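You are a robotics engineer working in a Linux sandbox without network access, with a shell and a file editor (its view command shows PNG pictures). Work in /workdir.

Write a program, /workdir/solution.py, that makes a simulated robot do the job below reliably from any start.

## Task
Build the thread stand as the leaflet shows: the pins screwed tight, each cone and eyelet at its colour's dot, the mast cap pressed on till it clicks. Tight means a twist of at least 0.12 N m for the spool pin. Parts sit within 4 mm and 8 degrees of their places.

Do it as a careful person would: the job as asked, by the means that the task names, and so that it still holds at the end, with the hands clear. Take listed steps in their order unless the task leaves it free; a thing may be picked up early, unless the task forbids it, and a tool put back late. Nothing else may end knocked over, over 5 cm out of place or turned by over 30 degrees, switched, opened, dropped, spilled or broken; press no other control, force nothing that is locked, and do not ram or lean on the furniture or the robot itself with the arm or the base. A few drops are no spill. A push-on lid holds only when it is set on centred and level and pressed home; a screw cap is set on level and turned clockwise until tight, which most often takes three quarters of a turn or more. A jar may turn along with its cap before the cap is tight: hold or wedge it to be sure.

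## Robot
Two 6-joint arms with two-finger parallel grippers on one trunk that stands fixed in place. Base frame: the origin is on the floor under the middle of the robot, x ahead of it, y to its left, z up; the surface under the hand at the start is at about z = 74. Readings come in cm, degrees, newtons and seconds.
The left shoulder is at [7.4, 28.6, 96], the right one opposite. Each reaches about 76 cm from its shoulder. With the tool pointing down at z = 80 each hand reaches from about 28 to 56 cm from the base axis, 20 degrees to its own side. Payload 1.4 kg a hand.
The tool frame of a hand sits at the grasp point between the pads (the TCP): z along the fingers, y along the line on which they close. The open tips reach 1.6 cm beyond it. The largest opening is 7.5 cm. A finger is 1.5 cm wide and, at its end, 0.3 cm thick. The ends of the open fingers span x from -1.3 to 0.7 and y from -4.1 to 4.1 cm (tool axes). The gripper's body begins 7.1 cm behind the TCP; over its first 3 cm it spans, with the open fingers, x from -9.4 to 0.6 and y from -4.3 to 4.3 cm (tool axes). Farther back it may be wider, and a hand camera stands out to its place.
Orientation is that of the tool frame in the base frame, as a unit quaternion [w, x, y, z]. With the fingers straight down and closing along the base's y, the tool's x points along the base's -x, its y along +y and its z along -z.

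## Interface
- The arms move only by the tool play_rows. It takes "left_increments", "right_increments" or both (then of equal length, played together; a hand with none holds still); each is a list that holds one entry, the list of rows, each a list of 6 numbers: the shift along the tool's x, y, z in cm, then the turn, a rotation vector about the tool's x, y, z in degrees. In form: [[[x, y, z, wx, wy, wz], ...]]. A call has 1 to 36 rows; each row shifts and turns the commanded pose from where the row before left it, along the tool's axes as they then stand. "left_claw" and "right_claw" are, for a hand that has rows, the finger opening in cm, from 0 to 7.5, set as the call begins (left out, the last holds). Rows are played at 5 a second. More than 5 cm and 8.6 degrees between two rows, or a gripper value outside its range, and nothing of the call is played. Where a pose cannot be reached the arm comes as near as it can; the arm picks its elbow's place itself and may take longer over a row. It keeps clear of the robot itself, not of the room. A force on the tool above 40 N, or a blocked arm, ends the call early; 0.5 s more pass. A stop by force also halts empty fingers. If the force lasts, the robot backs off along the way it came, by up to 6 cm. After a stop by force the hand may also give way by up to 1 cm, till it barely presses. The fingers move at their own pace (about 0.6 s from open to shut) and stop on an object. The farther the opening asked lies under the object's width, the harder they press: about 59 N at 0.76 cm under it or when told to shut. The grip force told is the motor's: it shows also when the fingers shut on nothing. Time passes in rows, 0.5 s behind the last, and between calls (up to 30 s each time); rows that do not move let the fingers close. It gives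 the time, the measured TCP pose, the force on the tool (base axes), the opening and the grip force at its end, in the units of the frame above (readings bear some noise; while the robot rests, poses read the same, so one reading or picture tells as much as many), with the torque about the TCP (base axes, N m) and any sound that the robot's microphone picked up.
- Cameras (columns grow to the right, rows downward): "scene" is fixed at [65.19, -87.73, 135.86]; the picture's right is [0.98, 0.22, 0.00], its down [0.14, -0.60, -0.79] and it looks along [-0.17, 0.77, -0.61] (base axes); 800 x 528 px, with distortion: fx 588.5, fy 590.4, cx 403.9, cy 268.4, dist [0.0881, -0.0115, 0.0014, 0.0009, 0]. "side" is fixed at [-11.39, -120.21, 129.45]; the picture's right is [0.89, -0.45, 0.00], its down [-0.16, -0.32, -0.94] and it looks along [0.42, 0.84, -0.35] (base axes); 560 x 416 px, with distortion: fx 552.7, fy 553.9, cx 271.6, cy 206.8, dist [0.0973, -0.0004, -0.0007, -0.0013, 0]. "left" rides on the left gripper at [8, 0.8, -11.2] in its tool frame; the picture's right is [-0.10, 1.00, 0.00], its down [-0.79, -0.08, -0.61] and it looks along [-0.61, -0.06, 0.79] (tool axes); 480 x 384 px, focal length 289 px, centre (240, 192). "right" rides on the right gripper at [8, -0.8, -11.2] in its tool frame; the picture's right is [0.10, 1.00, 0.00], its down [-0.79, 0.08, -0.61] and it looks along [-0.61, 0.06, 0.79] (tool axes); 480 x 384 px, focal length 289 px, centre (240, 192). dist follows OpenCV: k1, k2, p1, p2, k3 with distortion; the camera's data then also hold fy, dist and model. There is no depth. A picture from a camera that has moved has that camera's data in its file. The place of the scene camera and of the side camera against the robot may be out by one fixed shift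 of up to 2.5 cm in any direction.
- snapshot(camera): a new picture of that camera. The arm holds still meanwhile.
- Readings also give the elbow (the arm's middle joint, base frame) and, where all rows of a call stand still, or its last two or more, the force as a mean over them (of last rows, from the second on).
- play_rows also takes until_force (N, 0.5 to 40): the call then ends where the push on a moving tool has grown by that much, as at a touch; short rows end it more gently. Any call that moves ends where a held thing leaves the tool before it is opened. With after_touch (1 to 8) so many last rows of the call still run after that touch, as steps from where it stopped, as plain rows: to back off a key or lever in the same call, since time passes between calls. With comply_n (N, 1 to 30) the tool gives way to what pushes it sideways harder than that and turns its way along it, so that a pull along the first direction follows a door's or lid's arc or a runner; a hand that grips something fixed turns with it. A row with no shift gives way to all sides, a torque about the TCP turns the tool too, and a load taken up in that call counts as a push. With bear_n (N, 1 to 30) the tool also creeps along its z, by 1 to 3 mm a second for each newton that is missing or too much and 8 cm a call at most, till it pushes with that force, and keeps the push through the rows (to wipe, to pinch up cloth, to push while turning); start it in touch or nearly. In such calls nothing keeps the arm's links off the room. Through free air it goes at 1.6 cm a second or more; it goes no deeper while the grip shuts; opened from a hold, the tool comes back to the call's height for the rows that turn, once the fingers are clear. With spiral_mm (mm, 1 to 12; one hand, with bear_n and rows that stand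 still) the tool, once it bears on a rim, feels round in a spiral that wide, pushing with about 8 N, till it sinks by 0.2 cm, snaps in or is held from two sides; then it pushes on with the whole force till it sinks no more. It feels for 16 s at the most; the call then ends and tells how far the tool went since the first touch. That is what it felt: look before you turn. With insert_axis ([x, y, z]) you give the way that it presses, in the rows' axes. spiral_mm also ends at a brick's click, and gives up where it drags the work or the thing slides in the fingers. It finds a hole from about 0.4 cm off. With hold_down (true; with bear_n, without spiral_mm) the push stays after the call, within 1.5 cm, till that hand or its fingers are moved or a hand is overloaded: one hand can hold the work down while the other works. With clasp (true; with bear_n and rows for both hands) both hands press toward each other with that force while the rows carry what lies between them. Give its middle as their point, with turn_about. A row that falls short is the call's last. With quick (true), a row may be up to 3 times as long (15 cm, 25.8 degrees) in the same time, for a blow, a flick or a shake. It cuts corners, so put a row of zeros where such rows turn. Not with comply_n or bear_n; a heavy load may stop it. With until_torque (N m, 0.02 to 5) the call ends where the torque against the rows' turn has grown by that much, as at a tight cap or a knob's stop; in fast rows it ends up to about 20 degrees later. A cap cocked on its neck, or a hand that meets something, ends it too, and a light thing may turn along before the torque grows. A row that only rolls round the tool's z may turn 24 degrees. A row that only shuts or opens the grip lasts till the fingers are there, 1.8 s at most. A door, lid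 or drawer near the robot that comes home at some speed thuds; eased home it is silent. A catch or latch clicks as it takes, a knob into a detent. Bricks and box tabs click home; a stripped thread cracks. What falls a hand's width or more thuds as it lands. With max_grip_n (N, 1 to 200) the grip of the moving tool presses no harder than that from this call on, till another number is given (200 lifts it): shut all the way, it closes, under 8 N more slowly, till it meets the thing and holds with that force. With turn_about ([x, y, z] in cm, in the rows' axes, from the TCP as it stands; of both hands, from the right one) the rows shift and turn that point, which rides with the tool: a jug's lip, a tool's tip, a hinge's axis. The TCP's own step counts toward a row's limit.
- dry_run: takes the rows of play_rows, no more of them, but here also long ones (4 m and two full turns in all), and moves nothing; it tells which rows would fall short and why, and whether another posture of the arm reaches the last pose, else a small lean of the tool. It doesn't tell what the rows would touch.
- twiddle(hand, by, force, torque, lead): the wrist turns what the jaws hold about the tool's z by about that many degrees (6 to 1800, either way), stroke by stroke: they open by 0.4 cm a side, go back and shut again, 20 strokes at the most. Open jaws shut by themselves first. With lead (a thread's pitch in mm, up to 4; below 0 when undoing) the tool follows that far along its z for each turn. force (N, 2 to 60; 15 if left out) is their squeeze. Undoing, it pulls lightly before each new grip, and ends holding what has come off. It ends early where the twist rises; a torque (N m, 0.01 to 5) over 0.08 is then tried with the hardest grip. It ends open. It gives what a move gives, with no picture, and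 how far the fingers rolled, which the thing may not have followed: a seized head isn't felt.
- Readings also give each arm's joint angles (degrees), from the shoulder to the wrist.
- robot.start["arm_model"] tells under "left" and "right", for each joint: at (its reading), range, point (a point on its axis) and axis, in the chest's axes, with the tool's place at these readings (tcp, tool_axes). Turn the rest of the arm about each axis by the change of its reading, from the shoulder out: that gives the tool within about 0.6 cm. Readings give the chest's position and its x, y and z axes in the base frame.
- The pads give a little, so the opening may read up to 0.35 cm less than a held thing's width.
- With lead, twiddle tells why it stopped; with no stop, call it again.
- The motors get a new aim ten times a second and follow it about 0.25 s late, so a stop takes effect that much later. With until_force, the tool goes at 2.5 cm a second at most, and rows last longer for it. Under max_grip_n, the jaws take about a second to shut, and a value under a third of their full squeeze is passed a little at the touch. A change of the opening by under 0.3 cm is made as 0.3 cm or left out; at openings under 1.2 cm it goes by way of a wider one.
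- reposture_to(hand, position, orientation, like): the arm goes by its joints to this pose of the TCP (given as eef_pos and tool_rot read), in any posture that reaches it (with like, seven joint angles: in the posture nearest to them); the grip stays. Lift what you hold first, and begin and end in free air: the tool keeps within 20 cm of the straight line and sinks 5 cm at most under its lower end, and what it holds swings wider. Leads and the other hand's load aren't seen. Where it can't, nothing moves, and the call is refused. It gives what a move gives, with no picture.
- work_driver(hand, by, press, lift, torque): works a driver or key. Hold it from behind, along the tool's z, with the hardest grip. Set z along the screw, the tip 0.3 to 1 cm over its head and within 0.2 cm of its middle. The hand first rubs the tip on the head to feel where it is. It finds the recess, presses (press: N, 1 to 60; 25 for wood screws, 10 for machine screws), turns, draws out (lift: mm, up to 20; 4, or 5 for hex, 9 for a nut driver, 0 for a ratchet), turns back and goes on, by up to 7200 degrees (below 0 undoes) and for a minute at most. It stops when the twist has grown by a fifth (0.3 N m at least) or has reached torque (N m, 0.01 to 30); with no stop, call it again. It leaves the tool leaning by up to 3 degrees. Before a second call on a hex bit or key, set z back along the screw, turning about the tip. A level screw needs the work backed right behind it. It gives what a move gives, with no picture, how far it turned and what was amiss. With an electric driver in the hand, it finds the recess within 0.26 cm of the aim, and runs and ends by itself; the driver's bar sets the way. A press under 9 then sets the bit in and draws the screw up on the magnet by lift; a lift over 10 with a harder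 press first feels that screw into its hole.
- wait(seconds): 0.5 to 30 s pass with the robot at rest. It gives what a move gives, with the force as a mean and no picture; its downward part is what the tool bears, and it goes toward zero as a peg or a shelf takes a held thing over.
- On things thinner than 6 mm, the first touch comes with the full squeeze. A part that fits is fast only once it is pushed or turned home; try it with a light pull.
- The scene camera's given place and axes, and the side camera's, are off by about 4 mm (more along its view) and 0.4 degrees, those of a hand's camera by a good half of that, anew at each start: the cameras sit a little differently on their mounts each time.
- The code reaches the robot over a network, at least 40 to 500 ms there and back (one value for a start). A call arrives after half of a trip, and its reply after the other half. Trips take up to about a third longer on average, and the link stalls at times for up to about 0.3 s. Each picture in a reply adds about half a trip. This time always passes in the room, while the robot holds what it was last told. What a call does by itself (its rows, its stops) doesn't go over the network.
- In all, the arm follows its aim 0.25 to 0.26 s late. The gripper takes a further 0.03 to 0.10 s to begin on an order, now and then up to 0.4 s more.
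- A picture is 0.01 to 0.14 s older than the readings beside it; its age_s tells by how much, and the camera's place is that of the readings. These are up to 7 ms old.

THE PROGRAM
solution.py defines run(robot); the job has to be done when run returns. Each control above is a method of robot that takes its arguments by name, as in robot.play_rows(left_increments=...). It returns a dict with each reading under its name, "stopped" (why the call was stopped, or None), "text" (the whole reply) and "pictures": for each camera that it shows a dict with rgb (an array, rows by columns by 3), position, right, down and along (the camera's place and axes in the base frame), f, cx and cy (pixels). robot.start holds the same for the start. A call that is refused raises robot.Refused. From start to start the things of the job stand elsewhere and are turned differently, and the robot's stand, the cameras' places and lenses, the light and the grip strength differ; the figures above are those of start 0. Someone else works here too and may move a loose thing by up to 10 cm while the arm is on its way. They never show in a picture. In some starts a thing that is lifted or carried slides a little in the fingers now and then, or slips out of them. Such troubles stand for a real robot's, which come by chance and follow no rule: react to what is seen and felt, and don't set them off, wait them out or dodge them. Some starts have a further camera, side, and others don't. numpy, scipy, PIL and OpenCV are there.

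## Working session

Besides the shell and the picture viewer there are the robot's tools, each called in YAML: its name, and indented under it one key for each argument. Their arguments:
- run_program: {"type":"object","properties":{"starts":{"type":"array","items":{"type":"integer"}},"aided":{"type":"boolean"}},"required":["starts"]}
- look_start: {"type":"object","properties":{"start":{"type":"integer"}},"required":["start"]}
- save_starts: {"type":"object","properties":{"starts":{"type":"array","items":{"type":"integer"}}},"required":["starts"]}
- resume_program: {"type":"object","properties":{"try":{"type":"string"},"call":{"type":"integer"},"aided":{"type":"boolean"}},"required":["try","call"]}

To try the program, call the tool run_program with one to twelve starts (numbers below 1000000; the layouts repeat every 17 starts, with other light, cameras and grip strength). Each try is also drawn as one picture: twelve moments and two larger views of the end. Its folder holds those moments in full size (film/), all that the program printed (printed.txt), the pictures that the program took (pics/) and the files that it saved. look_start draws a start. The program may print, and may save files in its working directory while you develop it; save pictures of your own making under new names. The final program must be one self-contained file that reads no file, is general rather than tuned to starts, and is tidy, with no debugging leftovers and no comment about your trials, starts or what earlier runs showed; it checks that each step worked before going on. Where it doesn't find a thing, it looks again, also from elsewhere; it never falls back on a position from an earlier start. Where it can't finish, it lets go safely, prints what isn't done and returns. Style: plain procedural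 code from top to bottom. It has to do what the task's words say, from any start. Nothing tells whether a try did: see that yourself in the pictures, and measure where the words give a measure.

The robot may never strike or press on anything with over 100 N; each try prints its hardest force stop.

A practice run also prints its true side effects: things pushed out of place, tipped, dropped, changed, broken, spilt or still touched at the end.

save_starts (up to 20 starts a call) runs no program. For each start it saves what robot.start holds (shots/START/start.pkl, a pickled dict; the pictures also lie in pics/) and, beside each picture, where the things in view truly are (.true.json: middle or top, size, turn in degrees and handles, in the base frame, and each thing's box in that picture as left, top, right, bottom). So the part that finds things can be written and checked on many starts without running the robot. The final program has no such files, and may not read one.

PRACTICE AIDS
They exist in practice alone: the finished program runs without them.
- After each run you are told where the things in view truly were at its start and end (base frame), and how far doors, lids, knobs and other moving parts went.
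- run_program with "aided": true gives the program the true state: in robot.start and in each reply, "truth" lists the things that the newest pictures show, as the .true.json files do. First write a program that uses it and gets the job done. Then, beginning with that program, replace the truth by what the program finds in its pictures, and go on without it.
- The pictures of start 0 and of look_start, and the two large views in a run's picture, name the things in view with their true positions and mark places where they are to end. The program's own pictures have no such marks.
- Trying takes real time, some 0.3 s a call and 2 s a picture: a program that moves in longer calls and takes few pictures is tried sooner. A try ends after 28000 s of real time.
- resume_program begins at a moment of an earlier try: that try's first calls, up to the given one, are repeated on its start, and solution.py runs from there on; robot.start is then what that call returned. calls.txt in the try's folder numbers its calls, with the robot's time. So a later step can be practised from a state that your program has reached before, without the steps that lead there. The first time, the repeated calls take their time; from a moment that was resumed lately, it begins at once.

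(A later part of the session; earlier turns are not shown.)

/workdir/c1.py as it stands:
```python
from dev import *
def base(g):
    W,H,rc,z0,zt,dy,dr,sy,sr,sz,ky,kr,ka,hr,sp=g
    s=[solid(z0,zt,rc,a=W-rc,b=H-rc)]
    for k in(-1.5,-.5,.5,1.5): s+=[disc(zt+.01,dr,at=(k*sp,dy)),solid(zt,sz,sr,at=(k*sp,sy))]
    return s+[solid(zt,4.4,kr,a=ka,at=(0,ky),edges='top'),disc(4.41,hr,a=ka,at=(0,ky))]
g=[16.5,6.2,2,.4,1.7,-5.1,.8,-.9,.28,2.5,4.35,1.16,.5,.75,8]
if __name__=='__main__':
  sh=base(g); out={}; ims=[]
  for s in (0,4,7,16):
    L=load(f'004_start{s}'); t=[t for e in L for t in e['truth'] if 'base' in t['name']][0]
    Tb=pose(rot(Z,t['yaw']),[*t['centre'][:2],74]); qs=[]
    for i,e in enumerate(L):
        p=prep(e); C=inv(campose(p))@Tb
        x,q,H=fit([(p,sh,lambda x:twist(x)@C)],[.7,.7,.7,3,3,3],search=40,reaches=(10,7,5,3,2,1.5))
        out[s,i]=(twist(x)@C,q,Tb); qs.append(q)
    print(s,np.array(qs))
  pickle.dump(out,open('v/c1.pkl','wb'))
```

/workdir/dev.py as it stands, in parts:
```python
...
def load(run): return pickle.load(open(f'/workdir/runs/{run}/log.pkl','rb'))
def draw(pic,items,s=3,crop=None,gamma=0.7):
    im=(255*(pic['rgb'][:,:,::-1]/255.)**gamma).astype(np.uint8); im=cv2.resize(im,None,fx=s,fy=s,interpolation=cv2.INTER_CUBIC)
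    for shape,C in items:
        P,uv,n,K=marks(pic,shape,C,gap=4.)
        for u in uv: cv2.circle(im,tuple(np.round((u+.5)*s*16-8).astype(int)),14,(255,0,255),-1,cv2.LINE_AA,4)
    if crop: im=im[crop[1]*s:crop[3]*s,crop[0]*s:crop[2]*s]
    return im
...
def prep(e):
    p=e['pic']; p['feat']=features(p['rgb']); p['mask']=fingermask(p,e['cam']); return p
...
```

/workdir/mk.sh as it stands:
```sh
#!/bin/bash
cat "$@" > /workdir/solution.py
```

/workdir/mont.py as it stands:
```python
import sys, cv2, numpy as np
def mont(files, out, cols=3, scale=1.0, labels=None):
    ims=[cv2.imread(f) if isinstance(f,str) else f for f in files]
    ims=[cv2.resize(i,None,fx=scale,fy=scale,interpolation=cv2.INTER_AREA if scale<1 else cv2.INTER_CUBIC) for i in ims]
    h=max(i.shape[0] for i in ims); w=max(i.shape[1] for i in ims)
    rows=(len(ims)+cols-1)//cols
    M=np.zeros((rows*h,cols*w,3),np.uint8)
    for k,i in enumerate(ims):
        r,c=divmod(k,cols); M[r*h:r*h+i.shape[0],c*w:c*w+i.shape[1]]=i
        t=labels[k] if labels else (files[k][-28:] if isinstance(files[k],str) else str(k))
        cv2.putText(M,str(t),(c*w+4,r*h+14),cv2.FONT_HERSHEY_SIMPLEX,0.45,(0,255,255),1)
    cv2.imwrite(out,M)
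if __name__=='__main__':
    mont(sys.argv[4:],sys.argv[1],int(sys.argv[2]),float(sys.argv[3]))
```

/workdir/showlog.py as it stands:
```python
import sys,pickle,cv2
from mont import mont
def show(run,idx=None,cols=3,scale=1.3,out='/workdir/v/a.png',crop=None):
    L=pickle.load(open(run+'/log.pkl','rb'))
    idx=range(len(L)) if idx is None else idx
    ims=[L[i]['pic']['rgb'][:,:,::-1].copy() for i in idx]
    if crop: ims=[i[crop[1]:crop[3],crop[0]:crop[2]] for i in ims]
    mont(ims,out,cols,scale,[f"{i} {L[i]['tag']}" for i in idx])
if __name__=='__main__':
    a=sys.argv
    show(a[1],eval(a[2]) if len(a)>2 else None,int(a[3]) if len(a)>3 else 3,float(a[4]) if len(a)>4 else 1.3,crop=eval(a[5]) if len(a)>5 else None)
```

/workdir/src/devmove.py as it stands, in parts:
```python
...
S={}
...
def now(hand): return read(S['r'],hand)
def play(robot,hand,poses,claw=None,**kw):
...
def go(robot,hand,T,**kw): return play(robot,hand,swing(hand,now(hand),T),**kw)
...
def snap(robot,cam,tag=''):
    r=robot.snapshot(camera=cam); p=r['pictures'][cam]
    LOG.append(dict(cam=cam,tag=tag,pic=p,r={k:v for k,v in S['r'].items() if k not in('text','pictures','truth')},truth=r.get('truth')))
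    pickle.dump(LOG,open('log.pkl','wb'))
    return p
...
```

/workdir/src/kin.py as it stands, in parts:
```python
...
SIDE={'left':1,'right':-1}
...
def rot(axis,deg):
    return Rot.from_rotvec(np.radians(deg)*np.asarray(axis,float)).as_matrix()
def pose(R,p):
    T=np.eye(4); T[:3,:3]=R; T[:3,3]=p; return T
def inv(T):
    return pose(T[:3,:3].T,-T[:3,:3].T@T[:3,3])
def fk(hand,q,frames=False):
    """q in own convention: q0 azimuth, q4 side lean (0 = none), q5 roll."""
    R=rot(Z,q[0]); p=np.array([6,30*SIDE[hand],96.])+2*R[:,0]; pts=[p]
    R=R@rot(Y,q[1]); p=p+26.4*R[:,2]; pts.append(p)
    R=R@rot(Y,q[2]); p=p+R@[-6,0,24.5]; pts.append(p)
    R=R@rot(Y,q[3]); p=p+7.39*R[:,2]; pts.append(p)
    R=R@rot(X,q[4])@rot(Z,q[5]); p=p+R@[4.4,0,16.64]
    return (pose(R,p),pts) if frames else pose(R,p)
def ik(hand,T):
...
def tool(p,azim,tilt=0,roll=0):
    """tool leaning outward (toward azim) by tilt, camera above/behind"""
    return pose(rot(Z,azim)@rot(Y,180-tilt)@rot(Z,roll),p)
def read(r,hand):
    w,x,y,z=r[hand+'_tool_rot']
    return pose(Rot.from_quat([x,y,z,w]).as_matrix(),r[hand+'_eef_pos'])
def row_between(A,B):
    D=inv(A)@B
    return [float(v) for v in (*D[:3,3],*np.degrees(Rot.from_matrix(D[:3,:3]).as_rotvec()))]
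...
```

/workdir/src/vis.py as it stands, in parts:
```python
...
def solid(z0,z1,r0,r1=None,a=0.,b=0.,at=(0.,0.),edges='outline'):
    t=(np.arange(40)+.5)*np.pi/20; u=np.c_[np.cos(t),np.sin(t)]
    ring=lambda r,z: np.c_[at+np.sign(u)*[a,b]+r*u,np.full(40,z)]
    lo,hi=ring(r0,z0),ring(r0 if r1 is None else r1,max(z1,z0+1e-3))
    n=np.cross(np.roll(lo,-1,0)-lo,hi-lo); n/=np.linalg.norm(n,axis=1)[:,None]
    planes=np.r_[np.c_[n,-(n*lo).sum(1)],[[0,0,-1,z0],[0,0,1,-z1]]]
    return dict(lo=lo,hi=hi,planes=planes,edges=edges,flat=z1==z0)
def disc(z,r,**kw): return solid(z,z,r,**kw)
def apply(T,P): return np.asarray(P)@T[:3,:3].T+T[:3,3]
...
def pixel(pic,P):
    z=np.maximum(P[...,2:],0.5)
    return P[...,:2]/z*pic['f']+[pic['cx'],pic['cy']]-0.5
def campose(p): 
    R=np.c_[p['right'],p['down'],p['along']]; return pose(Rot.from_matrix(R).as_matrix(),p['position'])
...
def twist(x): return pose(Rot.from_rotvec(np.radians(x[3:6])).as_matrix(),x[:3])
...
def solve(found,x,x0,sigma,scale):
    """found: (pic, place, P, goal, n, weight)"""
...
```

View /workdir/v/a.png

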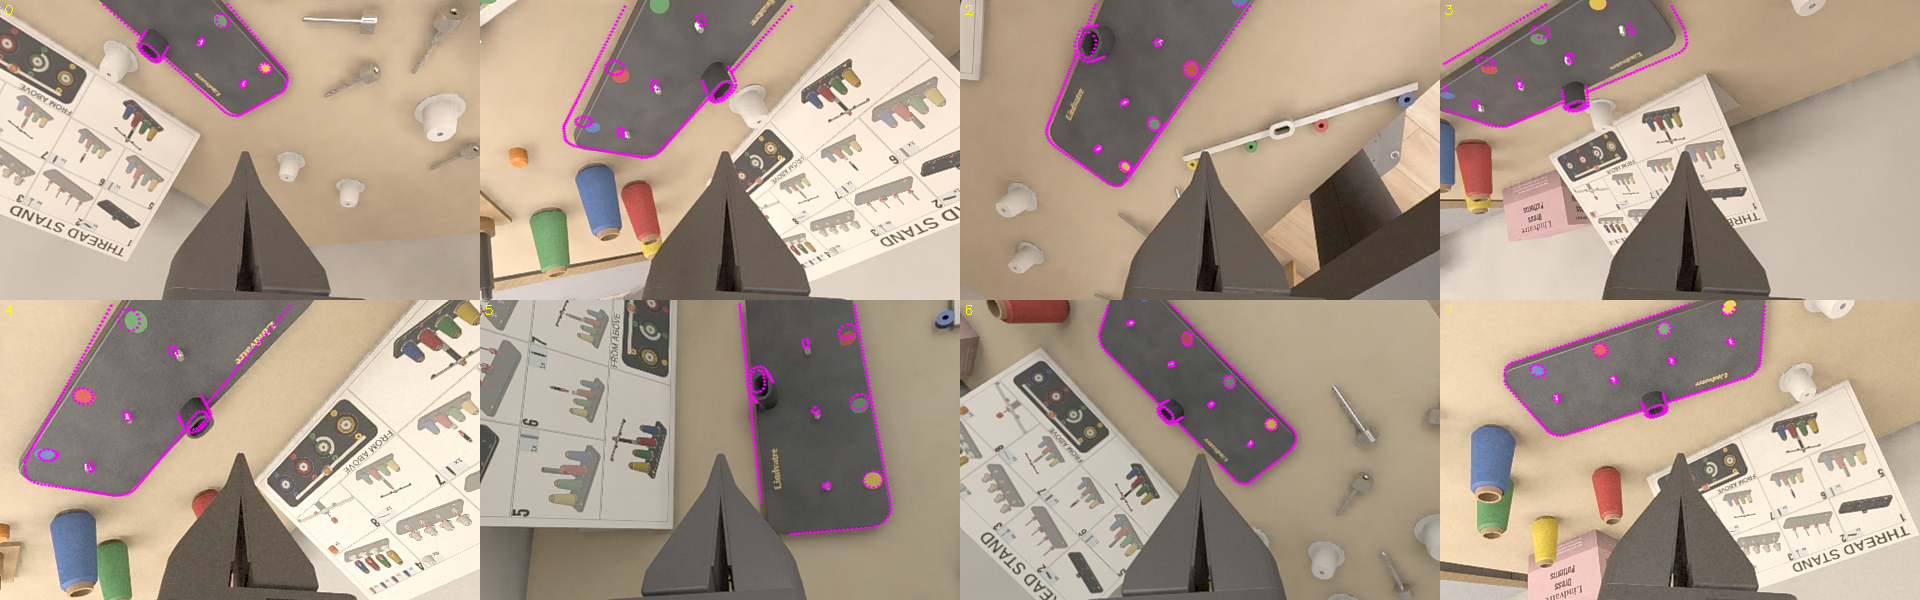

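```bash
cd /workdir; cat > c2.py <<'E'
from c1 import *
g=[16.4,6.13,2,.39,1.6,-5.0,.8,-.8,.27,2.42,4.4,1.16,.48,.78,8]
if __name__=='__main__':
  sh=base(g); out={}
  for s in (0,4,7,16):
    L=load(f'004_start{s}'); t=[t for e in L for t in e['truth'] if 'base' in t['name']][0]
    Tb=pose(rot(Z,t['yaw']),[*t['centre'][:2],74]); qs=[]
    for i,e in enumerate(L):
        p=prep(e); C=inv(campose(p))@Tb; best=None
        for a in (0,-3,3,-6,6):
          for dz in (0,-1,1):
            x,q,H=fit([(p,sh,lambda x:twist(x)@twist(np.r_[0,0,dz,0,0,a])@C)],[1.5,1.5,1.5,4,4,4],search=45,reaches=(10,10,7,7,5,3,2,1.5))
            if best is None or q>best[1]: best=(twist(x)@twist(np.r_[0,0,dz,0,0,a])@C,q,Tb,H)
            if q>.78: break
          if q>.78: break
        out[s,i]=best; qs.append(best[1])
    print(s,np.sort(qs)[:8])
  pickle.dump(out,open('v/c1.pkl','wb'))
E
python3 c2.py
cat > c3.py <<'E'
from dev import *
out=pickle.load(open('v/c1.pkl','rb'))
LL={s:load(f'004_start{s}') for s in (0,4,7,16)}
def data(s,h):
    D=[];prev=None
    for i,e in enumerate(LL[s]):
        if e['cam']!=h: continue
        T=read(e['r'],h); Cr=campose(e['pic']); M=inv(T)@Cr
        D.append([Cr,M,out[s,i],e['r']])
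    M=D[0][1].copy(); M[:3,3]=np.mean([d[1][:3,3] for d in D],0); M[:3,:3]=Rot.from_matrix([d[1][:3,:3] for d in D]).mean().as_matrix()
    R=[]
    for Cr,_,o,r in D:
        q=ik(h,Cr@inv(M)); dq=np.sign(q-prev) if prev is not None else np.zeros(6); prev=q
        if o[1]>.7: R.append(dict(q=q,dq=dq,C=o[0],Tb=o[2],H=o[3],r=r))
    return R,M
def grav(h,q):
    T,pts=fk(h,q,True); n=rot(Z,q[0])[:,1]; hand=apply(T,[-4.4,0,-10.])
    ms=[((pts[0]+pts[1])/2,1.4),((pts[1]+pts[2])/2,1.0),((pts[2]+pts[3])/2,.5),(pts[3],.4),(hand,.8)]
    tau=np.zeros(6)
    ax=[None,n,n,n,(rot(Z,q[0])@rot(Y,q[1]+q[2]+q[3]))[:,0]]
    for j in range(1,5): tau[j]=sum(np.cross(c-pts[j-1],-Z*m*9.81)@ax[j] for c,m in ms[j-1:])/100
    return tau
def calib(s,h,terms,verbose=True):
    R,M=data(s,h)
    blocks=dict(off=[2]*6,cam=[.2]*3+[.3]*3,obj=[.04,.04,.02,0.01,0.01,.4],sag=[.3]*6,lash=[.3]*6,gsign=[.5]*6,mount=[.3,.3,.3,.5,.5,.5],gain=[1]*6,ecc=[.5]*12,tcp=[.3]*3+[1]*3)
    names=terms; sig=np.concatenate([blocks[n] for n in names]); cut=np.cumsum([len(blocks[n]) for n in names])[:-1]
    for d in R: d['g']=grav(h,d['q'])
    def err(x,d):
        b=dict(zip(names,np.split(x,cut))); q=d['q']+b['off']+b.get('sag',0)*d['g']+b.get('lash',0)*d['dq']+b.get('gsign',0)*np.tanh(d['g']/.1)+b.get('gain',0)*(d['q']-[0,40,70,50,0,0])/60
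        if 'ecc' in b: q=q+b['ecc'][:6]*np.sin(np.radians(d['q']))+b['ecc'][6:]*np.cos(np.radians(d['q']))
        T=fk(h,q)
        if 'mount' in b: Sh=pose(np.eye(3),[6,30*SIDE[h],92]); T=Sh@twist(b['mount'])@inv(Sh)@T
        Cp=inv(T@M@twist(b['cam']))@d['Tb']@twist(b['obj'])
        return np.array(row_between(np.eye(4),d['C']@inv(Cp)))
    def res(x): return np.r_[np.concatenate([err(x,d)/[.1,.1,.1,.2,.2,.2] for d in R]),x/sig]
    sol=least_squares(res,np.zeros(len(sig)),loss='soft_l1',f_scale=2); E=np.array([err(sol.x,d) for d in R]); E0=np.array([err(sol.x*0,d) for d in R])
    print(s,h[0],'raw',np.sqrt((E0**2).mean(0)),'rms',E.std(0))
    if verbose:
        for n,v in zip(names,np.split(sol.x,cut)): print('     ',n,v)
    return E,R
if __name__=='__main__':
  for terms in (['off','cam','obj'],['off','cam','obj','sag','lash','gsign','mount','gain']):
    print(terms)
    for s in LL:
        for h in SIDE: calib(s,h,terms,s==7)
E
time python3 c3.py
```

```text
0 [0.8  0.82 0.84 0.84 0.85 0.85 0.86 0.86]
4 [0.84 0.86 0.88 0.89 0.89 0.89 0.9  0.91]
7 [0.79 0.8  0.81 0.83 0.87 0.88 0.89 0.91]
16 [0.89 0.9  0.91 0.92 0.92 0.92 0.92 0.92]
['off', 'cam', 'obj']
0 l raw [0.55 0.59 0.38 1.78 1.14 0.96] rms [0.09 0.1  0.09 0.14 0.19 0.18]
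0 r raw [0.29 0.49 0.25 1.54 1.15 0.9 ] rms [0.19 0.23 0.1  0.22 0.19 0.23]
4 l raw [0.54 0.42 0.56 1.76 1.52 1.73] rms [0.16 0.15 0.17 0.35 0.24 0.21]
4 r raw [0.4  0.76 0.27 0.82 1.11 1.86] rms [0.15 0.22 0.09 0.26 0.23 0.22]
7 l raw [0.4  0.61 0.29 1.27 0.96 2.19] rms [0.12 0.18 0.09 0.2  0.22 0.19]
      off [-0.72 -0.36  1.49 -2.55 -0.66  1.86]
      cam [ 0.03  0.23 -0.38 -0.19  0.14  0.14]
      obj [ 0.06  0.13  0.01 -0.01 -0.   -0.86]
7 r raw [0.99 1.42 1.07 4.42 4.24 3.66] rms [0.38 0.27 0.46 0.51 0.55 0.27]
      off [ 0.98 -0.34  0.82 -7.01  2.43  1.28]
      cam [-0.21  0.34 -0.39 -0.48 -0.21 -0.01]
      obj [-0.06  2.18  0.01 -0.01 -0.01 -0.26]
16 l raw [0.53 0.74 0.47 1.24 1.83 2.98] rms [0.11 0.14 0.1  0.14 0.23 0.14]
16 r raw [0.92 0.41 0.3  2.32 2.72 3.37] rms [0.19 0.18 0.14 0.44 0.34 0.34]
['off', 'cam', 'obj', 'sag', 'lash', 'gsign', 'mount', 'gain']
0 l raw [0.55 0.59 0.38 1.78 1.14 0.96] rms [0.07 0.08 0.07 0.11 0.11 0.1 ]
0 r raw [0.29 0.49 0.25 1.54 1.15 0.9 ] rms [0.16 0.19 0.08 0.22 0.12 0.19]
4 l raw [0.54 0.42 0.56 1.76 1.52 1.73] rms [0.1  0.09 0.14 0.24 0.13 0.13]
4 r raw [0.4  0.76 0.27 0.82 1.11 1.86] rms [0.06 0.07 0.06 0.07 0.1  0.08]
7 l raw [0.4  0.61 0.29 1.27 0.96 2.19] rms [0.06 0.09 0.05 0.14 0.1  0.12]
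      off [-0.25 -0.28  0.49 -2.44 -0.12  1.25]
      cam [ 0.08  0.11 -0.22 -0.07  0.12  0.08]
      obj [ 0.    0.01  0.   -0.   -0.   -0.29]
      sag [-0.    0.07  0.06  0.18 -0.01 -0.  ]
      lash [-0.01 -0.05 -0.03 -0.01 -0.06 -0.02]
      gsign [ 0.   -0.02  0.03  0.16  0.07  0.  ]
      mount [-0.38  0.07 -0.13  0.22 -1.09 -0.01]
      gain [ 0.23 -0.24 -0.15 -0.14  0.07 -0.06]
7 r raw [0.99 1.42 1.07 4.42 4.24 3.66] rms [0.37 0.24 0.33 0.31 0.36 0.3 ]
      off [ 1.07  2.36 -0.15 -5.73  2.57  1.12]
      cam [-0.18  0.28 -0.23 -0.39 -0.18 -0.  ]
      obj [-0.    0.01  0.   -0.   -0.    0.19]
      sag [ 0.   -0.22  0.05 -0.27 -0.01  0.  ]
      lash [-0.1  -0.17 -0.03 -0.02 -0.14 -0.09]
      gsign [ 0.    0.13 -0.01  0.06  0.47 -0.  ]
      mount [-2.   -0.12 -0.49  0.42 -0.23  0.06]
      gain [ 0.44  2.78 -0.19 -0.39  1.16  0.13]
16 l raw [0.53 0.74 0.47 1.24 1.83 2.98] rms [0.09 0.08 0.07 0.09 0.11 0.09]
16 r raw [0.92 0.41 0.3  2.32 2.72 3.37] rms [0.1  0.1  0.07 0.14 0.16 0.12]
real	0m34.028s
user	0m44.607s
sys	0m0.114s
```

```bash
cd /workdir; cat > c4.py <<'E'
from c3 import *
def chain(h,q,G):
    """G: 7x6 small twists inserted before each joint and at the tool"""
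    t=lambda p: pose(np.eye(3),p); r=lambda a,d: pose(rot(a,d),[0,0,0]); e=lambda k: twist(G[k]) if G[k].any() else np.eye(4)
    return t([6,30*SIDE[h],92])@e(0)@r(Z,q[0])@t([2,0,4])@e(1)@r(Y,q[1])@t([0,0,26.4])@e(2)@r(Y,q[2])@t([-6,0,24.5])@e(3)@r(Y,q[3])@t([0,0,7.39])@e(4)@r(X,q[4])@e(5)@r(Z,q[5])@t([4.4,0,16.64])
def design(s,h):
    R,M=data(s,h); cols={}; 
    # linearise about an offsets-only solution
    def pred(d,dq=np.zeros(6),G=np.zeros((7,6)),cam=np.zeros(6),obj=np.zeros(6)): return inv(chain(h,d['q']+off+dq,G)@M@twist(cam))@d['Tb']@twist(obj)
    lg=lambda A: np.array(row_between(np.eye(4),A))
    off=np.zeros(6)
    for it in range(3):
        y=np.array([lg(d['C']@inv(pred(d))) for d in R])
        Jq=np.array([[lg(pred(d,dq=v)@inv(pred(d)))/.01 for v in np.eye(6)*.01] for d in R])
        if it<2: off=off+np.linalg.lstsq(Jq.transpose(0,2,1).reshape(-1,6),y.ravel(),rcond=None)[0]
    y=y+np.einsum('njk,j->nk',Jq,off)
    Q=np.array([d['q'] for d in R]); g=np.array([grav(h,q) for q in Q]); dq=np.array([d['dq'] for d in R])
    for j in range(6):
        cols[f'off{j}']=(Jq[:,j],2); cols[f'lash{j}']=(Jq[:,j]*dq[:,j:j+1],.3)
        cols[f'sin{j}']=(Jq[:,j]*np.sin(np.radians(Q[:,j:j+1])),1); cols[f'cos{j}']=(Jq[:,j]*np.cos(np.radians(Q[:,j:j+1])),1)
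        if 0<j<5: cols[f'sag{j}']=(Jq[:,j]*g[:,j:j+1],.5); cols[f'gs{j}']=(Jq[:,j]*np.tanh(g[:,j:j+1]/.1),.5)
        v=np.eye(6)[j]*.01
        cols[f'cam{j}']=(np.array([lg(pred(d,cam=v)@inv(pred(d)))/.01 for d in R]),[.2,.3][j//3])
        cols[f'obj{j}']=(np.array([lg(pred(d,obj=v)@inv(pred(d)))/.01 for d in R]),[.04,.04,.01,.01,.01,.3][j])
        for k in range(6):
            G=np.zeros((7,6));G[k]=v; cols[f'G{k}_{j}']=(np.array([lg(pred(d,G=G)@inv(pred(d)))/.01 for d in R]),[.5,1][j//3])
    W=[np.linalg.cholesky(np.linalg.inv(np.linalg.inv(d['H'])*.5+np.diag([.03]*3+[.04]*3)**2)).T for d in R]
    return y,cols,np.array(W)
def lin(D,names):
    y,cols,W=D; A=np.stack([np.einsum('nij,nj->ni',W,cols[n][0]).ravel()*cols[n][1] for n in names],1); b=np.einsum('nij,nj->ni',W,y).ravel()
    H=A.T@A+np.eye(len(names)); x=np.linalg.solve(H,A.T@b); r=b-A@x
    xs=x*[cols[n][1] for n in names]; E=y-sum(v*cols[n][0] for v,n in zip(xs,names))
    return r@r+x@x+np.linalg.slogdet(H)[1],xs,E
if __name__=='__main__':
    DD={(s,h):design(s,h) for s in LL for h in SIDE}; pickle.dump(DD,open('v/dd.pkl','wb'))
    names=[f'{a}{j}' for a in('off','cam','obj') for j in range(6)]; allc=list(DD[0,'left'][1])
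    for it in range(14):
        sc={n:[lin(D,names+[n])[0] for D in DD.values()] for n in allc if n not in names}
        n=min(sc,key=lambda n:np.log(sc[n]).sum()); names.append(n); print(n,np.round(sc[n]))
    for k,D in DD.items():
        c,x,E=lin(D,names); print(k,E.std(0),'\n   ',x[:6],x[6:12],'\n   ',x[18:])
E
time python3 c4.py
```

```text
G0_0 [ 347.  405.  970.  639.  588. 1817.  575.  639.]
G0_4 [ 262.  333.  690.  373.  320. 1784.  364.  427.]
gs3 [ 262.  331.  685.  353.  322. 1776.  322.  281.]
G0_2 [ 264.  334.  678.  293.  296. 1623.  314.  271.]
gs4 [ 269.  333.  664.  272.  286. 1579.  318.  255.]
G4_2 [ 260.  335.  610.  271.  263. 1569.  295.  255.]
G3_0 [ 258.  324.  592.  256.  263. 1476.  294.  257.]
G0_1 [ 258.  323.  593.  254.  265. 1477.  286.  254.]
lash0 [ 263.  319.  590.  250.  270. 1479.  267.  256.]
lash4 [ 268.  313.  577.  254.  263. 1482.  269.  242.]
sag3 [ 262.  311.  578.  255.  262. 1476.  265.  240.]
G1_5 [ 261.  309.  567.  253.  263. 1474.  266.  241.]
sag4 [ 259.  311.  566.  255.  264. 1446.  267.  240.]
cos2 [ 261.  316.  572.  252.  260. 1449.  265.  239.]
(0, 'left') [0.1  0.13 0.08 0.15 0.14 0.11] 
    [-0.32  1.1  -0.53 -1.75 -1.48 -0.83] [-0.19 -0.06  0.02 -0.03 -0.12  0.  ] 
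    [-0.55 -1.   -0.12  0.2   0.07  0.05  0.26  0.38  0.03  0.03  0.45 -0.52  0.47  0.15]
(0, 'right') [0.16 0.23 0.14 0.26 0.17 0.24] 
    [-0.77  0.96 -1.47  1.39  2.04  0.38] [-0.1   0.11  0.21  0.2   0.04  0.1 ] 
    [-0.   -0.87 -0.11  0.13  0.1   0.12  0.7   0.37 -0.05 -0.05  0.22  1.15 -0.05 -0.02]
(4, 'left') [0.14 0.11 0.17 0.28 0.18 0.16] 
    [-1.39  1.62 -1.81 -1.06  2.65 -0.34] [-0.15 -0.14  0.06  0.01 -0.03  0.06] 
    [-0.93 -1.44  0.21 -0.52  0.31 -0.38  0.51  0.24 -0.05 -0.07  0.14  2.42 -0.32  0.03]
(4, 'right') [0.1  0.1  0.06 0.12 0.13 0.09] 
    [ 0.63  1.08 -0.22  0.96 -1.8   2.26] [-0.13 -0.14 -0.1  -0.14  0.05  0.18] 
    [ 0.49 -1.8   0.21 -0.53  0.23  0.1   0.28 -0.47 -0.04 -0.03  0.38 -0.97 -0.1   0.21]
(7, 'left') [0.08 0.12 0.05 0.17 0.12 0.15] 
    [-0.59  1.28  0.78 -2.71 -0.05  1.07] [ 0.07  0.11 -0.1   0.01  0.13  0.08] 
    [-0.65 -1.68 -0.03 -0.16  0.16 -0.03 -0.18  0.17 -0.02 -0.06  0.44  0.28  0.12  0.23]
(7, 'right') [0.54 0.33 0.47 0.54 0.86 0.27] 
    [ 0.03 -0.46 -2.45 -4.59  2.51  0.45] [-0.27  0.25 -0.17 -0.31 -0.04  0.14] 
    [-2.23  0.23  0.44  0.99  0.33  0.46  1.98  0.17  0.02 -0.03 -0.33  0.92 -1.34  0.1 ]
(16, 'left') [0.1  0.11 0.07 0.12 0.15 0.1 ] 
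    [ 0.36  0.95  1.05 -0.05  1.88 -3.04] [ 0.11 -0.06  0.2   0.23  0.18 -0.01] 
    [ 0.54 -1.26  0.12 -0.1   0.11  0.01 -0.17  0.68 -0.07 -0.04  0.49  0.09  0.15  0.2 ]
(16, 'right') [0.13 0.14 0.06 0.19 0.2  0.11] 
    [-0.38  1.66  1.82  1.75 -0.47 -3.11] [-0.09 -0.14 -0.11 -0.28 -0.02 -0.05] 
    [ 1.29 -2.06  0.17 -0.2   0.13 -0.09 -0.43  0.45 -0.04 -0.06  0.34 -0.2   0.48  0.19]
real	0m6.207s
user	0m6.244s
sys	0m0.107s
```

```bash
cd /workdir; python3 - <<'E'
from c4 import *
DD=pickle.load(open('v/dd.pkl','rb'))
names=[f'{a}{j}' for a in('off','cam','obj') for j in range(6)]+['G0_0','G0_1','G0_2','G0_3','G0_4','gs3','gs4']
for k in ((7,'right'),):
    c,x,E=lin(DD[k],names); R,M=data(*k)
    for i,(e,d) in enumerate(zip(E,R)): print(i,e,np.round(d['q']),np.round(np.linalg.norm(d['C'][:3,3])),round(out[k[0],i+28][1],2),d['r']['time'])
E
```

```text
0 [ 0.03  0.39  0.21  0.38 -0.2   0.02] [ 13. -11. 111.  59. -16.   6.] 46.0 0.95 72.1
1 [ 0.08  0.28  0.1   0.41 -0.31 -0.08] [ 21. -10. 119.  43. -12.   7.] 41.0 0.93 73.6
2 [ 0.06  0.3   0.03  0.47  0.11 -0.22] [ 28.  -9. 121.  43.  13.  27.] 40.0 0.93 75.5
3 [-0.02  0.35  0.29  0.49  0.01 -0.09] [ 20.  -6. 101.  68.   7.  25.] 47.0 0.95 77.1
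4 [ 0.04 -0.01  0.38 -0.24 -0.11 -0.15] [39. 14. 80. 70. -5. 10.] 44.0 0.96 79.2
5 [ 0.34  0.1   0.35 -0.03 -0.42 -0.07] [53. 14. 84. 68. 18. 13.] 44.0 0.92 80.9
6 [ 0.17 -0.07  0.2  -0.04 -0.33 -0.12] [ 49.  27.  79.  64.  22. -28.] 38.0 0.91 82.9
7 [-0.01  0.16  0.29  0.21  0.03  0.2 ] [36. 32. 68. 78. 25. 28.] 36.0 0.94 85.8
8 [-0.03  0.16  0.02  0.47  0.15 -0.1 ] [ 46.  33.  81.  61.  36. 103.] 32.0 0.93 88.7
9 [ 0.08  0.2   0.24  0.28 -0.15  0.01] [ 44.  25.  87.  59.  29. 103.] 34.0 0.92 90.2
10 [0.11 0.29 0.19 0.42 0.   0.15] [40. 21. 89. 52. 13. 89.] 38.0 0.94 91.9
11 [-1.31 -0.18 -0.35 -0.37  2.26  0.  ] [ -7.  19. 106.  41. -39.  84.] 37.0 0.79 94.5
12 [-1.3  -0.41 -0.3  -0.74  2.17 -0.16] [-14.  17. 111.  42. -49.  78.] 40.0 0.8 96.0
13 [-0.88 -0.59 -0.35 -1.11  1.47 -0.14] [ -7.   1. 122.  35. -40.  85.] 41.0 0.83 97.5
14 [ 0.09  0.1  -0.03 -0.2  -0.13  0.24] [ -8.   2. 118.  38. -49.  42.] 42.0 0.95 99.8
15 [ 0.14  0.13  0.15  0.27  0.13 -0.2 ] [ 12.   1. 115.  47. -23. -69.] 38.0 0.88 104.3
16 [-0.02  0.37  0.18  0.68  0.17 -0.56] [ 18.  -0. 108.  45. -17. -90.] 40.0 0.92 106.4
17 [ 0.13  0.17  0.2   0.51 -0.06 -0.18] [ 36.  10. 101.  62.   6. -82.] 38.0 0.89 108.2
18 [ 0.08  0.96  0.37  1.46 -0.27 -0.25] [  43.   15.   87.   76.   20. -106.] 42.0 0.94 110.5
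19 [-0.08  0.    0.07  0.35  0.04 -0.42] [  10.   24.   86.   70.  -19. -109.] 36.0 0.91 113.0
20 [-0.01 -0.15  0.07 -0.18 -0.23 -0.01] [ -2.  26.  90.  60. -43. -50.] 36.0 0.81 116.0
21 [ 0.06 -0.16 -0.15 -0.05  0.13  0.2 ] [ 54.  25. 103.  32.  47. -46.] 34.0 0.95 119.7
22 [ 0.06  0.35  0.18  0.41  0.21 -0.46] [ 60. -12. 125.  40.  29. -70.] 45.0 0.93 121.8
23 [-0.03  0.17 -0.08  0.2   0.46 -0.01] [ 38.  -4. 125.  39.  15. -96.] 39.0 0.92 123.5
24 [0.08 0.17 0.01 0.24 0.28 0.16] [ 62.  -2. 117.  60.  44. -95.] 47.0 0.95 125.6
25 [ 0.34  0.47  0.22  0.65 -0.04  0.18] [62. 50. 41. 82. 40. 94.] 45.0 0.93 131.4
26 [-1.27  0.14 -2.02  0.29  1.79  0.7 ] [24. 47. 34. 82. -4. 91.] 39.0 0.87 133.9
27 [-1.61 -0.11 -0.43  0.18  2.48 -0.19] [ -2.  43.  68.  76. -42.  88.] 36.0 0.93 136.6
```

```bash
cd /workdir; cat > c5.py <<'E'
from c4 import *
def base(g):
    W,H,rc,z0,zt,dy,dr,sy,sr,sz,ky,kr,ka,hr=g
    s=[solid(z0,zt,rc,a=W-rc,b=H-rc)]
    for k in(-12,-4,4,12): s+=[disc(zt+.01,dr,at=(k,dy)),solid(zt,sz,sr,at=(k,sy))]
    return s+[solid(zt,4.4,kr,a=ka,at=(0,ky),edges='top'),disc(4.41,hr,a=ka,at=(0,ky))]
g=[16.4,6.13,2,.39,1.6,-5.0,.8,-.8,.27,2.42,4.4,1.16,.48,.78]
if __name__=='__main__':
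  sh=base(g); new={}
  for s in LL:
    for h in SIDE:
        R,M=data(s,h); i0=0 if h=='left' else 28
        def pred(x,d):
            G=np.zeros((7,6)); G[0]=x[6:12]
            return inv(chain(h,d['q']+x[:6],G)@M@twist(x[12:18]))@d['Tb']@twist(np.r_[0,0,0,0,0,x[18]])
        sig=np.r_[[2]*6,1,1,.3,1,1.5,.1,[.2]*3,[.3]*3,.3]
        sol=least_squares(lambda x:np.r_[np.concatenate([np.array(row_between(np.eye(4),d['C']@inv(pred(x,d))))/[.1,.1,.1,.15,.15,.15] for d in R]),x/sig],np.zeros(19),loss='cauchy',f_scale=2)
        ch=0
        for i,d in enumerate(R):
            p=prep(LL[s][i0+i]); C=pred(sol.x,d)
            x,q,H=fit([(p,sh,lambda x:twist(x)@C)],[.5,.5,.5,1,1,1],search=8,reaches=(4,3,2,1.5,1.5))
            o=out[s,i0+i]
            if np.linalg.norm(row_between(twist(x)@C,o[0])[3:])>.5: print(s,h,i,round(q,2),round(o[1],2),x)
            new[s,i0+i]=(twist(x)@C,q,o[2],H)
        print(s,h,sol.x)
  pickle.dump(new,open('v/c1.pkl','wb'))
E
python3 c5.py; python3 c4.py | cut -c1-150
```

```text
0 left [-0.78  0.6   0.18 -1.99 -1.55 -0.58 -0.54  0.31  0.04 -0.04 -0.57 -0.   -0.2  -0.05 -0.05 -0.1  -0.1   0.    0.01]
0 right 23 0.8 0.8 [ 0.05 -0.04 -0.24 -0.01 -0.16  0.1 ]
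0 right 26 0.81 0.85 [ 0.09 -0.06 -0.04 -0.16  0.2  -0.36]
0 right [ 0.38  0.55  0.39 -0.22  2.04  0.49  0.06  0.27  0.03 -0.04 -0.58  0.   -0.1   0.12  0.11  0.14  0.08  0.14  0.01]
4 left 21 0.94 0.93 [-0.05  0.34 -0.74 -0.92  0.11 -0.36]
4 left [ 1.09  0.59  0.12 -2.15  2.7  -0.34 -0.96  0.09 -0.17  0.4  -0.93  0.   -0.11 -0.04 -0.14 -0.07 -0.08 -0.01 -0.05]
4 right [-0.19  0.86  0.36  0.57 -1.86  2.24  0.48 -0.62 -0.38 -0.47 -1.35 -0.   -0.18 -0.17 -0.17 -0.28  0.1   0.27 -0.06]
7 left [-0.08  0.75  0.62 -2.32 -0.04  1.27 -0.71 -0.02 -0.02  0.35 -1.07 -0.    0.08  0.13 -0.21 -0.11  0.12  0.08 -0.04]
7 right 5 0.93 0.92 [-0.19  0.05  0.03  0.04 -0.05  0.1 ]
7 right 6 0.9 0.91 [-0.15 -0.09 -0.02 -0.01 -0.    0.12]
7 right 11 0.91 0.79 [ 0.11  0.01 -0.12 -0.01  0.12 -0.03]
7 right 12 0.92 0.8 [ 0.13  0.08 -0.08 -0.1   0.11  0.14]
7 right 13 0.94 0.83 [ 0.12  0.04 -0.05 -0.11 -0.12  0.09]
7 right 18 0.96 0.94 [-0.07  0.04 -0.07  0.05  0.25 -0.04]
7 right 26 0.33 0.87 [-0.15 -0.04 -0.23  0.04 -1.25  0.5 ]
7 right 27 0.91 0.93 [-0.24 -0.06 -0.43  0.33 -0.35 -0.1 ]
7 right [ 0.8   0.38 -0.48 -6.13  2.4   0.74 -2.6   0.06 -0.28  0.44 -0.54  0.   -0.26  0.09 -0.1  -0.41 -0.08  0.07  0.02]
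16 left 9 0.93 0.93 [ 0.02  0.07 -0.06 -0.22  0.02 -0.06]
16 left [ 0.45  0.67  0.56  0.78  1.86 -2.75  0.56  0.66 -0.05  0.33 -0.8   0.    0.19 -0.05  0.07  0.12  0.11 -0.06  0.07]
16 right [-0.4   1.25  0.31  3.36 -0.53 -2.88  1.38  0.33 -0.61 -0.13 -1.7  -0.    0.01  0.02 -0.3  -0.23 -0.14 -0.17  0.01]
G0_0 [ 352.  350. 1017.  724.  647.  684.  591.  757.]
G0_4 [259. 272. 692. 390. 330. 668. 360. 443.]
gs3 [259. 277. 686. 369. 331. 573. 319. 285.]
G0_3 [262. 271. 672. 317. 290. 527. 315. 273.]
cos2 [264. 272. 667. 316. 282. 447. 309. 275.]
G0_2 [267. 273. 663. 269. 271. 450. 302. 265.]
sag3 [257. 276. 644. 271. 264. 444. 289. 265.]
gs4 [251. 270. 616. 258. 252. 423. 287. 250.]
lash0 [256. 266. 606. 254. 259. 421. 269. 253.]
lash4 [261. 257. 593. 258. 253. 426. 272. 242.]
G0_1 [260. 257. 593. 255. 255. 427. 263. 238.]
G1_5 [260. 257. 583. 254. 255. 422. 263. 239.]
G3_0 [261. 253. 579. 254. 256. 423. 264. 238.]
sag4 [258. 253. 574. 255. 257. 424. 265. 238.]
(0, 'left') [0.05 0.07 0.07 0.08 0.1  0.09] 
    [-0.42  1.26 -0.32 -1.92 -1.49 -0.8 ] [-0.2  -0.06  0.04 -0.03 -0.11  0.01] 
    [-0.55 -1.14 -0.13 -0.16  0.16  0.11  0.42  0.09  0.02  0.02  0.38 -0.41  0.16  0.57]
(0, 'right') [0.06 0.13 0.08 0.14 0.08 0.13] 
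    [ 0.2   1.21 -1.06  0.92  2.1   0.32] [-0.1   0.13  0.23  0.24  0.04  0.1 ] 
    [ 0.04 -1.11  0.03  0.28  0.02 -0.04  0.18  0.08 -0.05 -0.05  0.36  0.17  0.52  0.26]
(4, 'left') [0.07 0.08 0.14 0.19 0.1  0.12] 
    [-1.14  1.21 -1.56 -1.17  2.66 -0.34] [-0.14 -0.11 -0.02 -0.02 -0.04  0.04] 
    [-0.94 -1.29  0.18  0.14  0.11 -0.19  0.4   0.29 -0.06 -0.07  0.22  2.17  0.58 -0.66]
(4, 'right') [0.05 0.07 0.05 0.08 0.08 0.08] 
    [ 0.47  1.02 -0.4   1.19 -1.82  2.28] [-0.14 -0.15 -0.13 -0.18  0.05  0.2 ] 
    [ 0.51 -1.69  0.17 -0.13  0.17 -0.63  0.25  0.22 -0.04 -0.03 -0.45 -0.8   0.31 -0.19]
(7, 'left') [0.05 0.06 0.04 0.09 0.09 0.11] 
    [-0.47  1.    0.76 -2.61 -0.04  1.08] [ 0.08  0.12 -0.14 -0.03  0.11  0.07] 
    [-0.63 -1.53 -0.04  0.19  0.24 -0.16  0.42  0.15 -0.02 -0.06  0.14  0.17 -0.13 -0.1 ]
(7, 'right') [0.1  0.1  0.09 0.15 0.15 0.15] 
    [-0.45  0.18  0.01 -7.    2.57  0.76] [-0.22  0.08  0.07 -0.31 -0.11  0.07] 
    [-2.56 -0.53  0.54  0.47  0.36  0.02 -0.18  0.16 -0.04 -0.01 -0.12  1.66  0.22 -0.1 ]
(16, 'left') [0.05 0.05 0.06 0.08 0.09 0.09] 
    [ 0.47  1.    1.13 -0.12  1.89 -3.03] [ 0.11 -0.06  0.19  0.22  0.18 -0.01] 
    [ 0.54 -1.28  0.13 -0.05  0.2  -0.11  0.48  0.11 -0.06 -0.03  0.67 -0.02 -0.21  0.22]
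(16, 'right') [0.07 0.07 0.05 0.11 0.11 0.09] 
    [-0.64  1.51  1.83  1.8  -0.49 -3.09] [-0.09 -0.11 -0.16 -0.3  -0.02 -0.05] 
    [ 1.32 -1.99  0.16 -0.07  0.2  -0.17  0.37  0.12 -0.04 -0.06  0.46  0.07 -0.4   0.32]
```

```bash
cd /workdir
cat > src/t3.py <<'E'
def run(robot):
    S['r']=robot.start; S['truth']=robot.start['truth']
    go(robot,'right',tool([30,-25,98],30,10),claw=0)
    go(robot,'left',tool([34,14,94],0,0),claw=0.0)
    for p,t in (([34,-2,94],62),([36,-8,100],66)):
        T=tool(p,90,t); print(ik('right',T)); go(robot,'right',T); snap(robot,'right','side')
    go(robot,'left',tool([34,14,94],0,0),claw=7.5); snap(robot,'right','side')
    go(robot,'left',tool([34,14,94],-80,0),claw=3); snap(robot,'right','side')
    go(robot,'left',tool([34,14,94],70,0),claw=3); snap(robot,'right','side')
    go(robot,'right',tool([30,-25,98],30,10),claw=0)
    for h in SIDE:
        go(robot,h,tool([44,30*SIDE[h],92],10*SIDE[h],0))
        for c in (7.5,5,2.5,0):
            play(robot,h,[now(h)]*3,claw=c); snap(robot,h,f'w{c}')
E
./mk.sh src/kin.py src/devmove.py src/t3.py
```

```text
(no output)
```

run_program:
  starts: [0]
  aided: true

```text
start 0: the program ran to its end; ended at 37 s after 31 calls; force stops 0; side effects: none; picture: runs/005_start0/film.png
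truly, at the start (base frame, cm): thread stand base middle [58.2, -10.9, 76.2], turned 71.0 degrees; cone holder middle [37.8, 31.8, 76.2], turned -94.0 degrees; thread cone middle [60.1, -53.2, 79.5], turned 54.0 degrees; cone holder middle [32.2, 10.8, 76.2], turned -100.0 degrees; thread cone middle [46.3, -50.6, 79.5], turned 136.0 degrees; cone holder middle [48.8, 24.2, 76.2], turned 138.0 degrees; thread cone middle [61.6, -34.1, 79.5], turned -16.0 degrees; cone holder middle [35.9, 0.9, 76.2], turned -5.0 degrees; thread cone middle [57.5, -42.8, 79.5], turned -113.0 degrees; mast tube middle [35.7, -39.7, 81.0], turned -91.0 degrees; mast extension middle [35.6, -46.1, 81.1], turned -91.0 degrees; thread guide middle [35.0, -18.6, 74.7], turned -98.0 degrees; spool pin middle [42.5, -7.6, 74.7], turned 118.0 degrees; spool pin middle [41.0, 14.3, 74.7], turned 31.0 degrees; spool pin middle [52.2, 12.7, 74.7], turned 92.0 degrees; spool pin middle [35.7, 22.8, 74.7], turned -118.0 degrees
truly, at the end (base frame, cm): thread stand base middle [58.2, -10.9, 76.2], turned 71.0 degrees; cone holder middle [37.8, 31.8, 76.2], turned -94.0 degrees; thread cone middle [60.1, -53.2, 79.5], turned 54.0 degrees; cone holder middle [32.2, 10.8, 76.2], turned -100.0 degrees; thread cone middle [46.3, -50.6, 79.5], turned 136.0 degrees; cone holder middle [48.8, 24.2, 76.2], turned 138.0 degrees; thread cone middle [61.6, -34.1, 79.5], turned -16.0 degrees; cone holder middle [35.9, 0.9, 76.2], turned -5.0 degrees; thread cone middle [57.5, -42.8, 79.5], turned -113.0 degrees; mast tube middle [35.7, -39.7, 81.0], turned -91.0 degrees; mast extension middle [35.6, -46.1, 81.1], turned -91.0 degrees; thread guide middle [35.0, -18.6, 74.7], turned -98.0 degrees; spool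 pin middle [42.5, -7.6, 74.7], turned 118.0 degrees; spool pin middle [41.0, 14.3, 74.7], turned 31.0 degrees; spool pin middle [52.2, 12.7, 74.7], turned 92.0 degrees; spool pin middle [35.7, 22.8, 74.7], turned -118.0 degrees
[ 28.7690297    5.09164211 124.82720876   7.93114368 -50.71108035
 -40.53243128]
[ 15.97508426   1.43771181 114.49416397  32.34572835 -61.43385525
 -54.86083799]
```

```bash
cd /workdir; python3 - <<'E'
from dev import *
L=load('005_start0')
ims=[]
for e in L[:5]:
    p=e['pic']; im=draw(p,[],2,gamma=.55); C=inv(campose(p))@read(e['r'],'left')
    for P in [(0,0,0),(0,0,1.6),(1,0,0),(-1,0,0),(8,.8,-11.2),(-9.4,0,-7.1),(0,0,-7.1)]:
        u=pixel(p,apply(C,np.array(P,float)))*2; cv2.circle(im,tuple(u.astype(int)),3,(0,0,255),-1)
    ims.append(im[:600,::-1][::-1].copy())
mont(ims[:4],'v/a.png',2,1)
E
```

```text
(no output)
```

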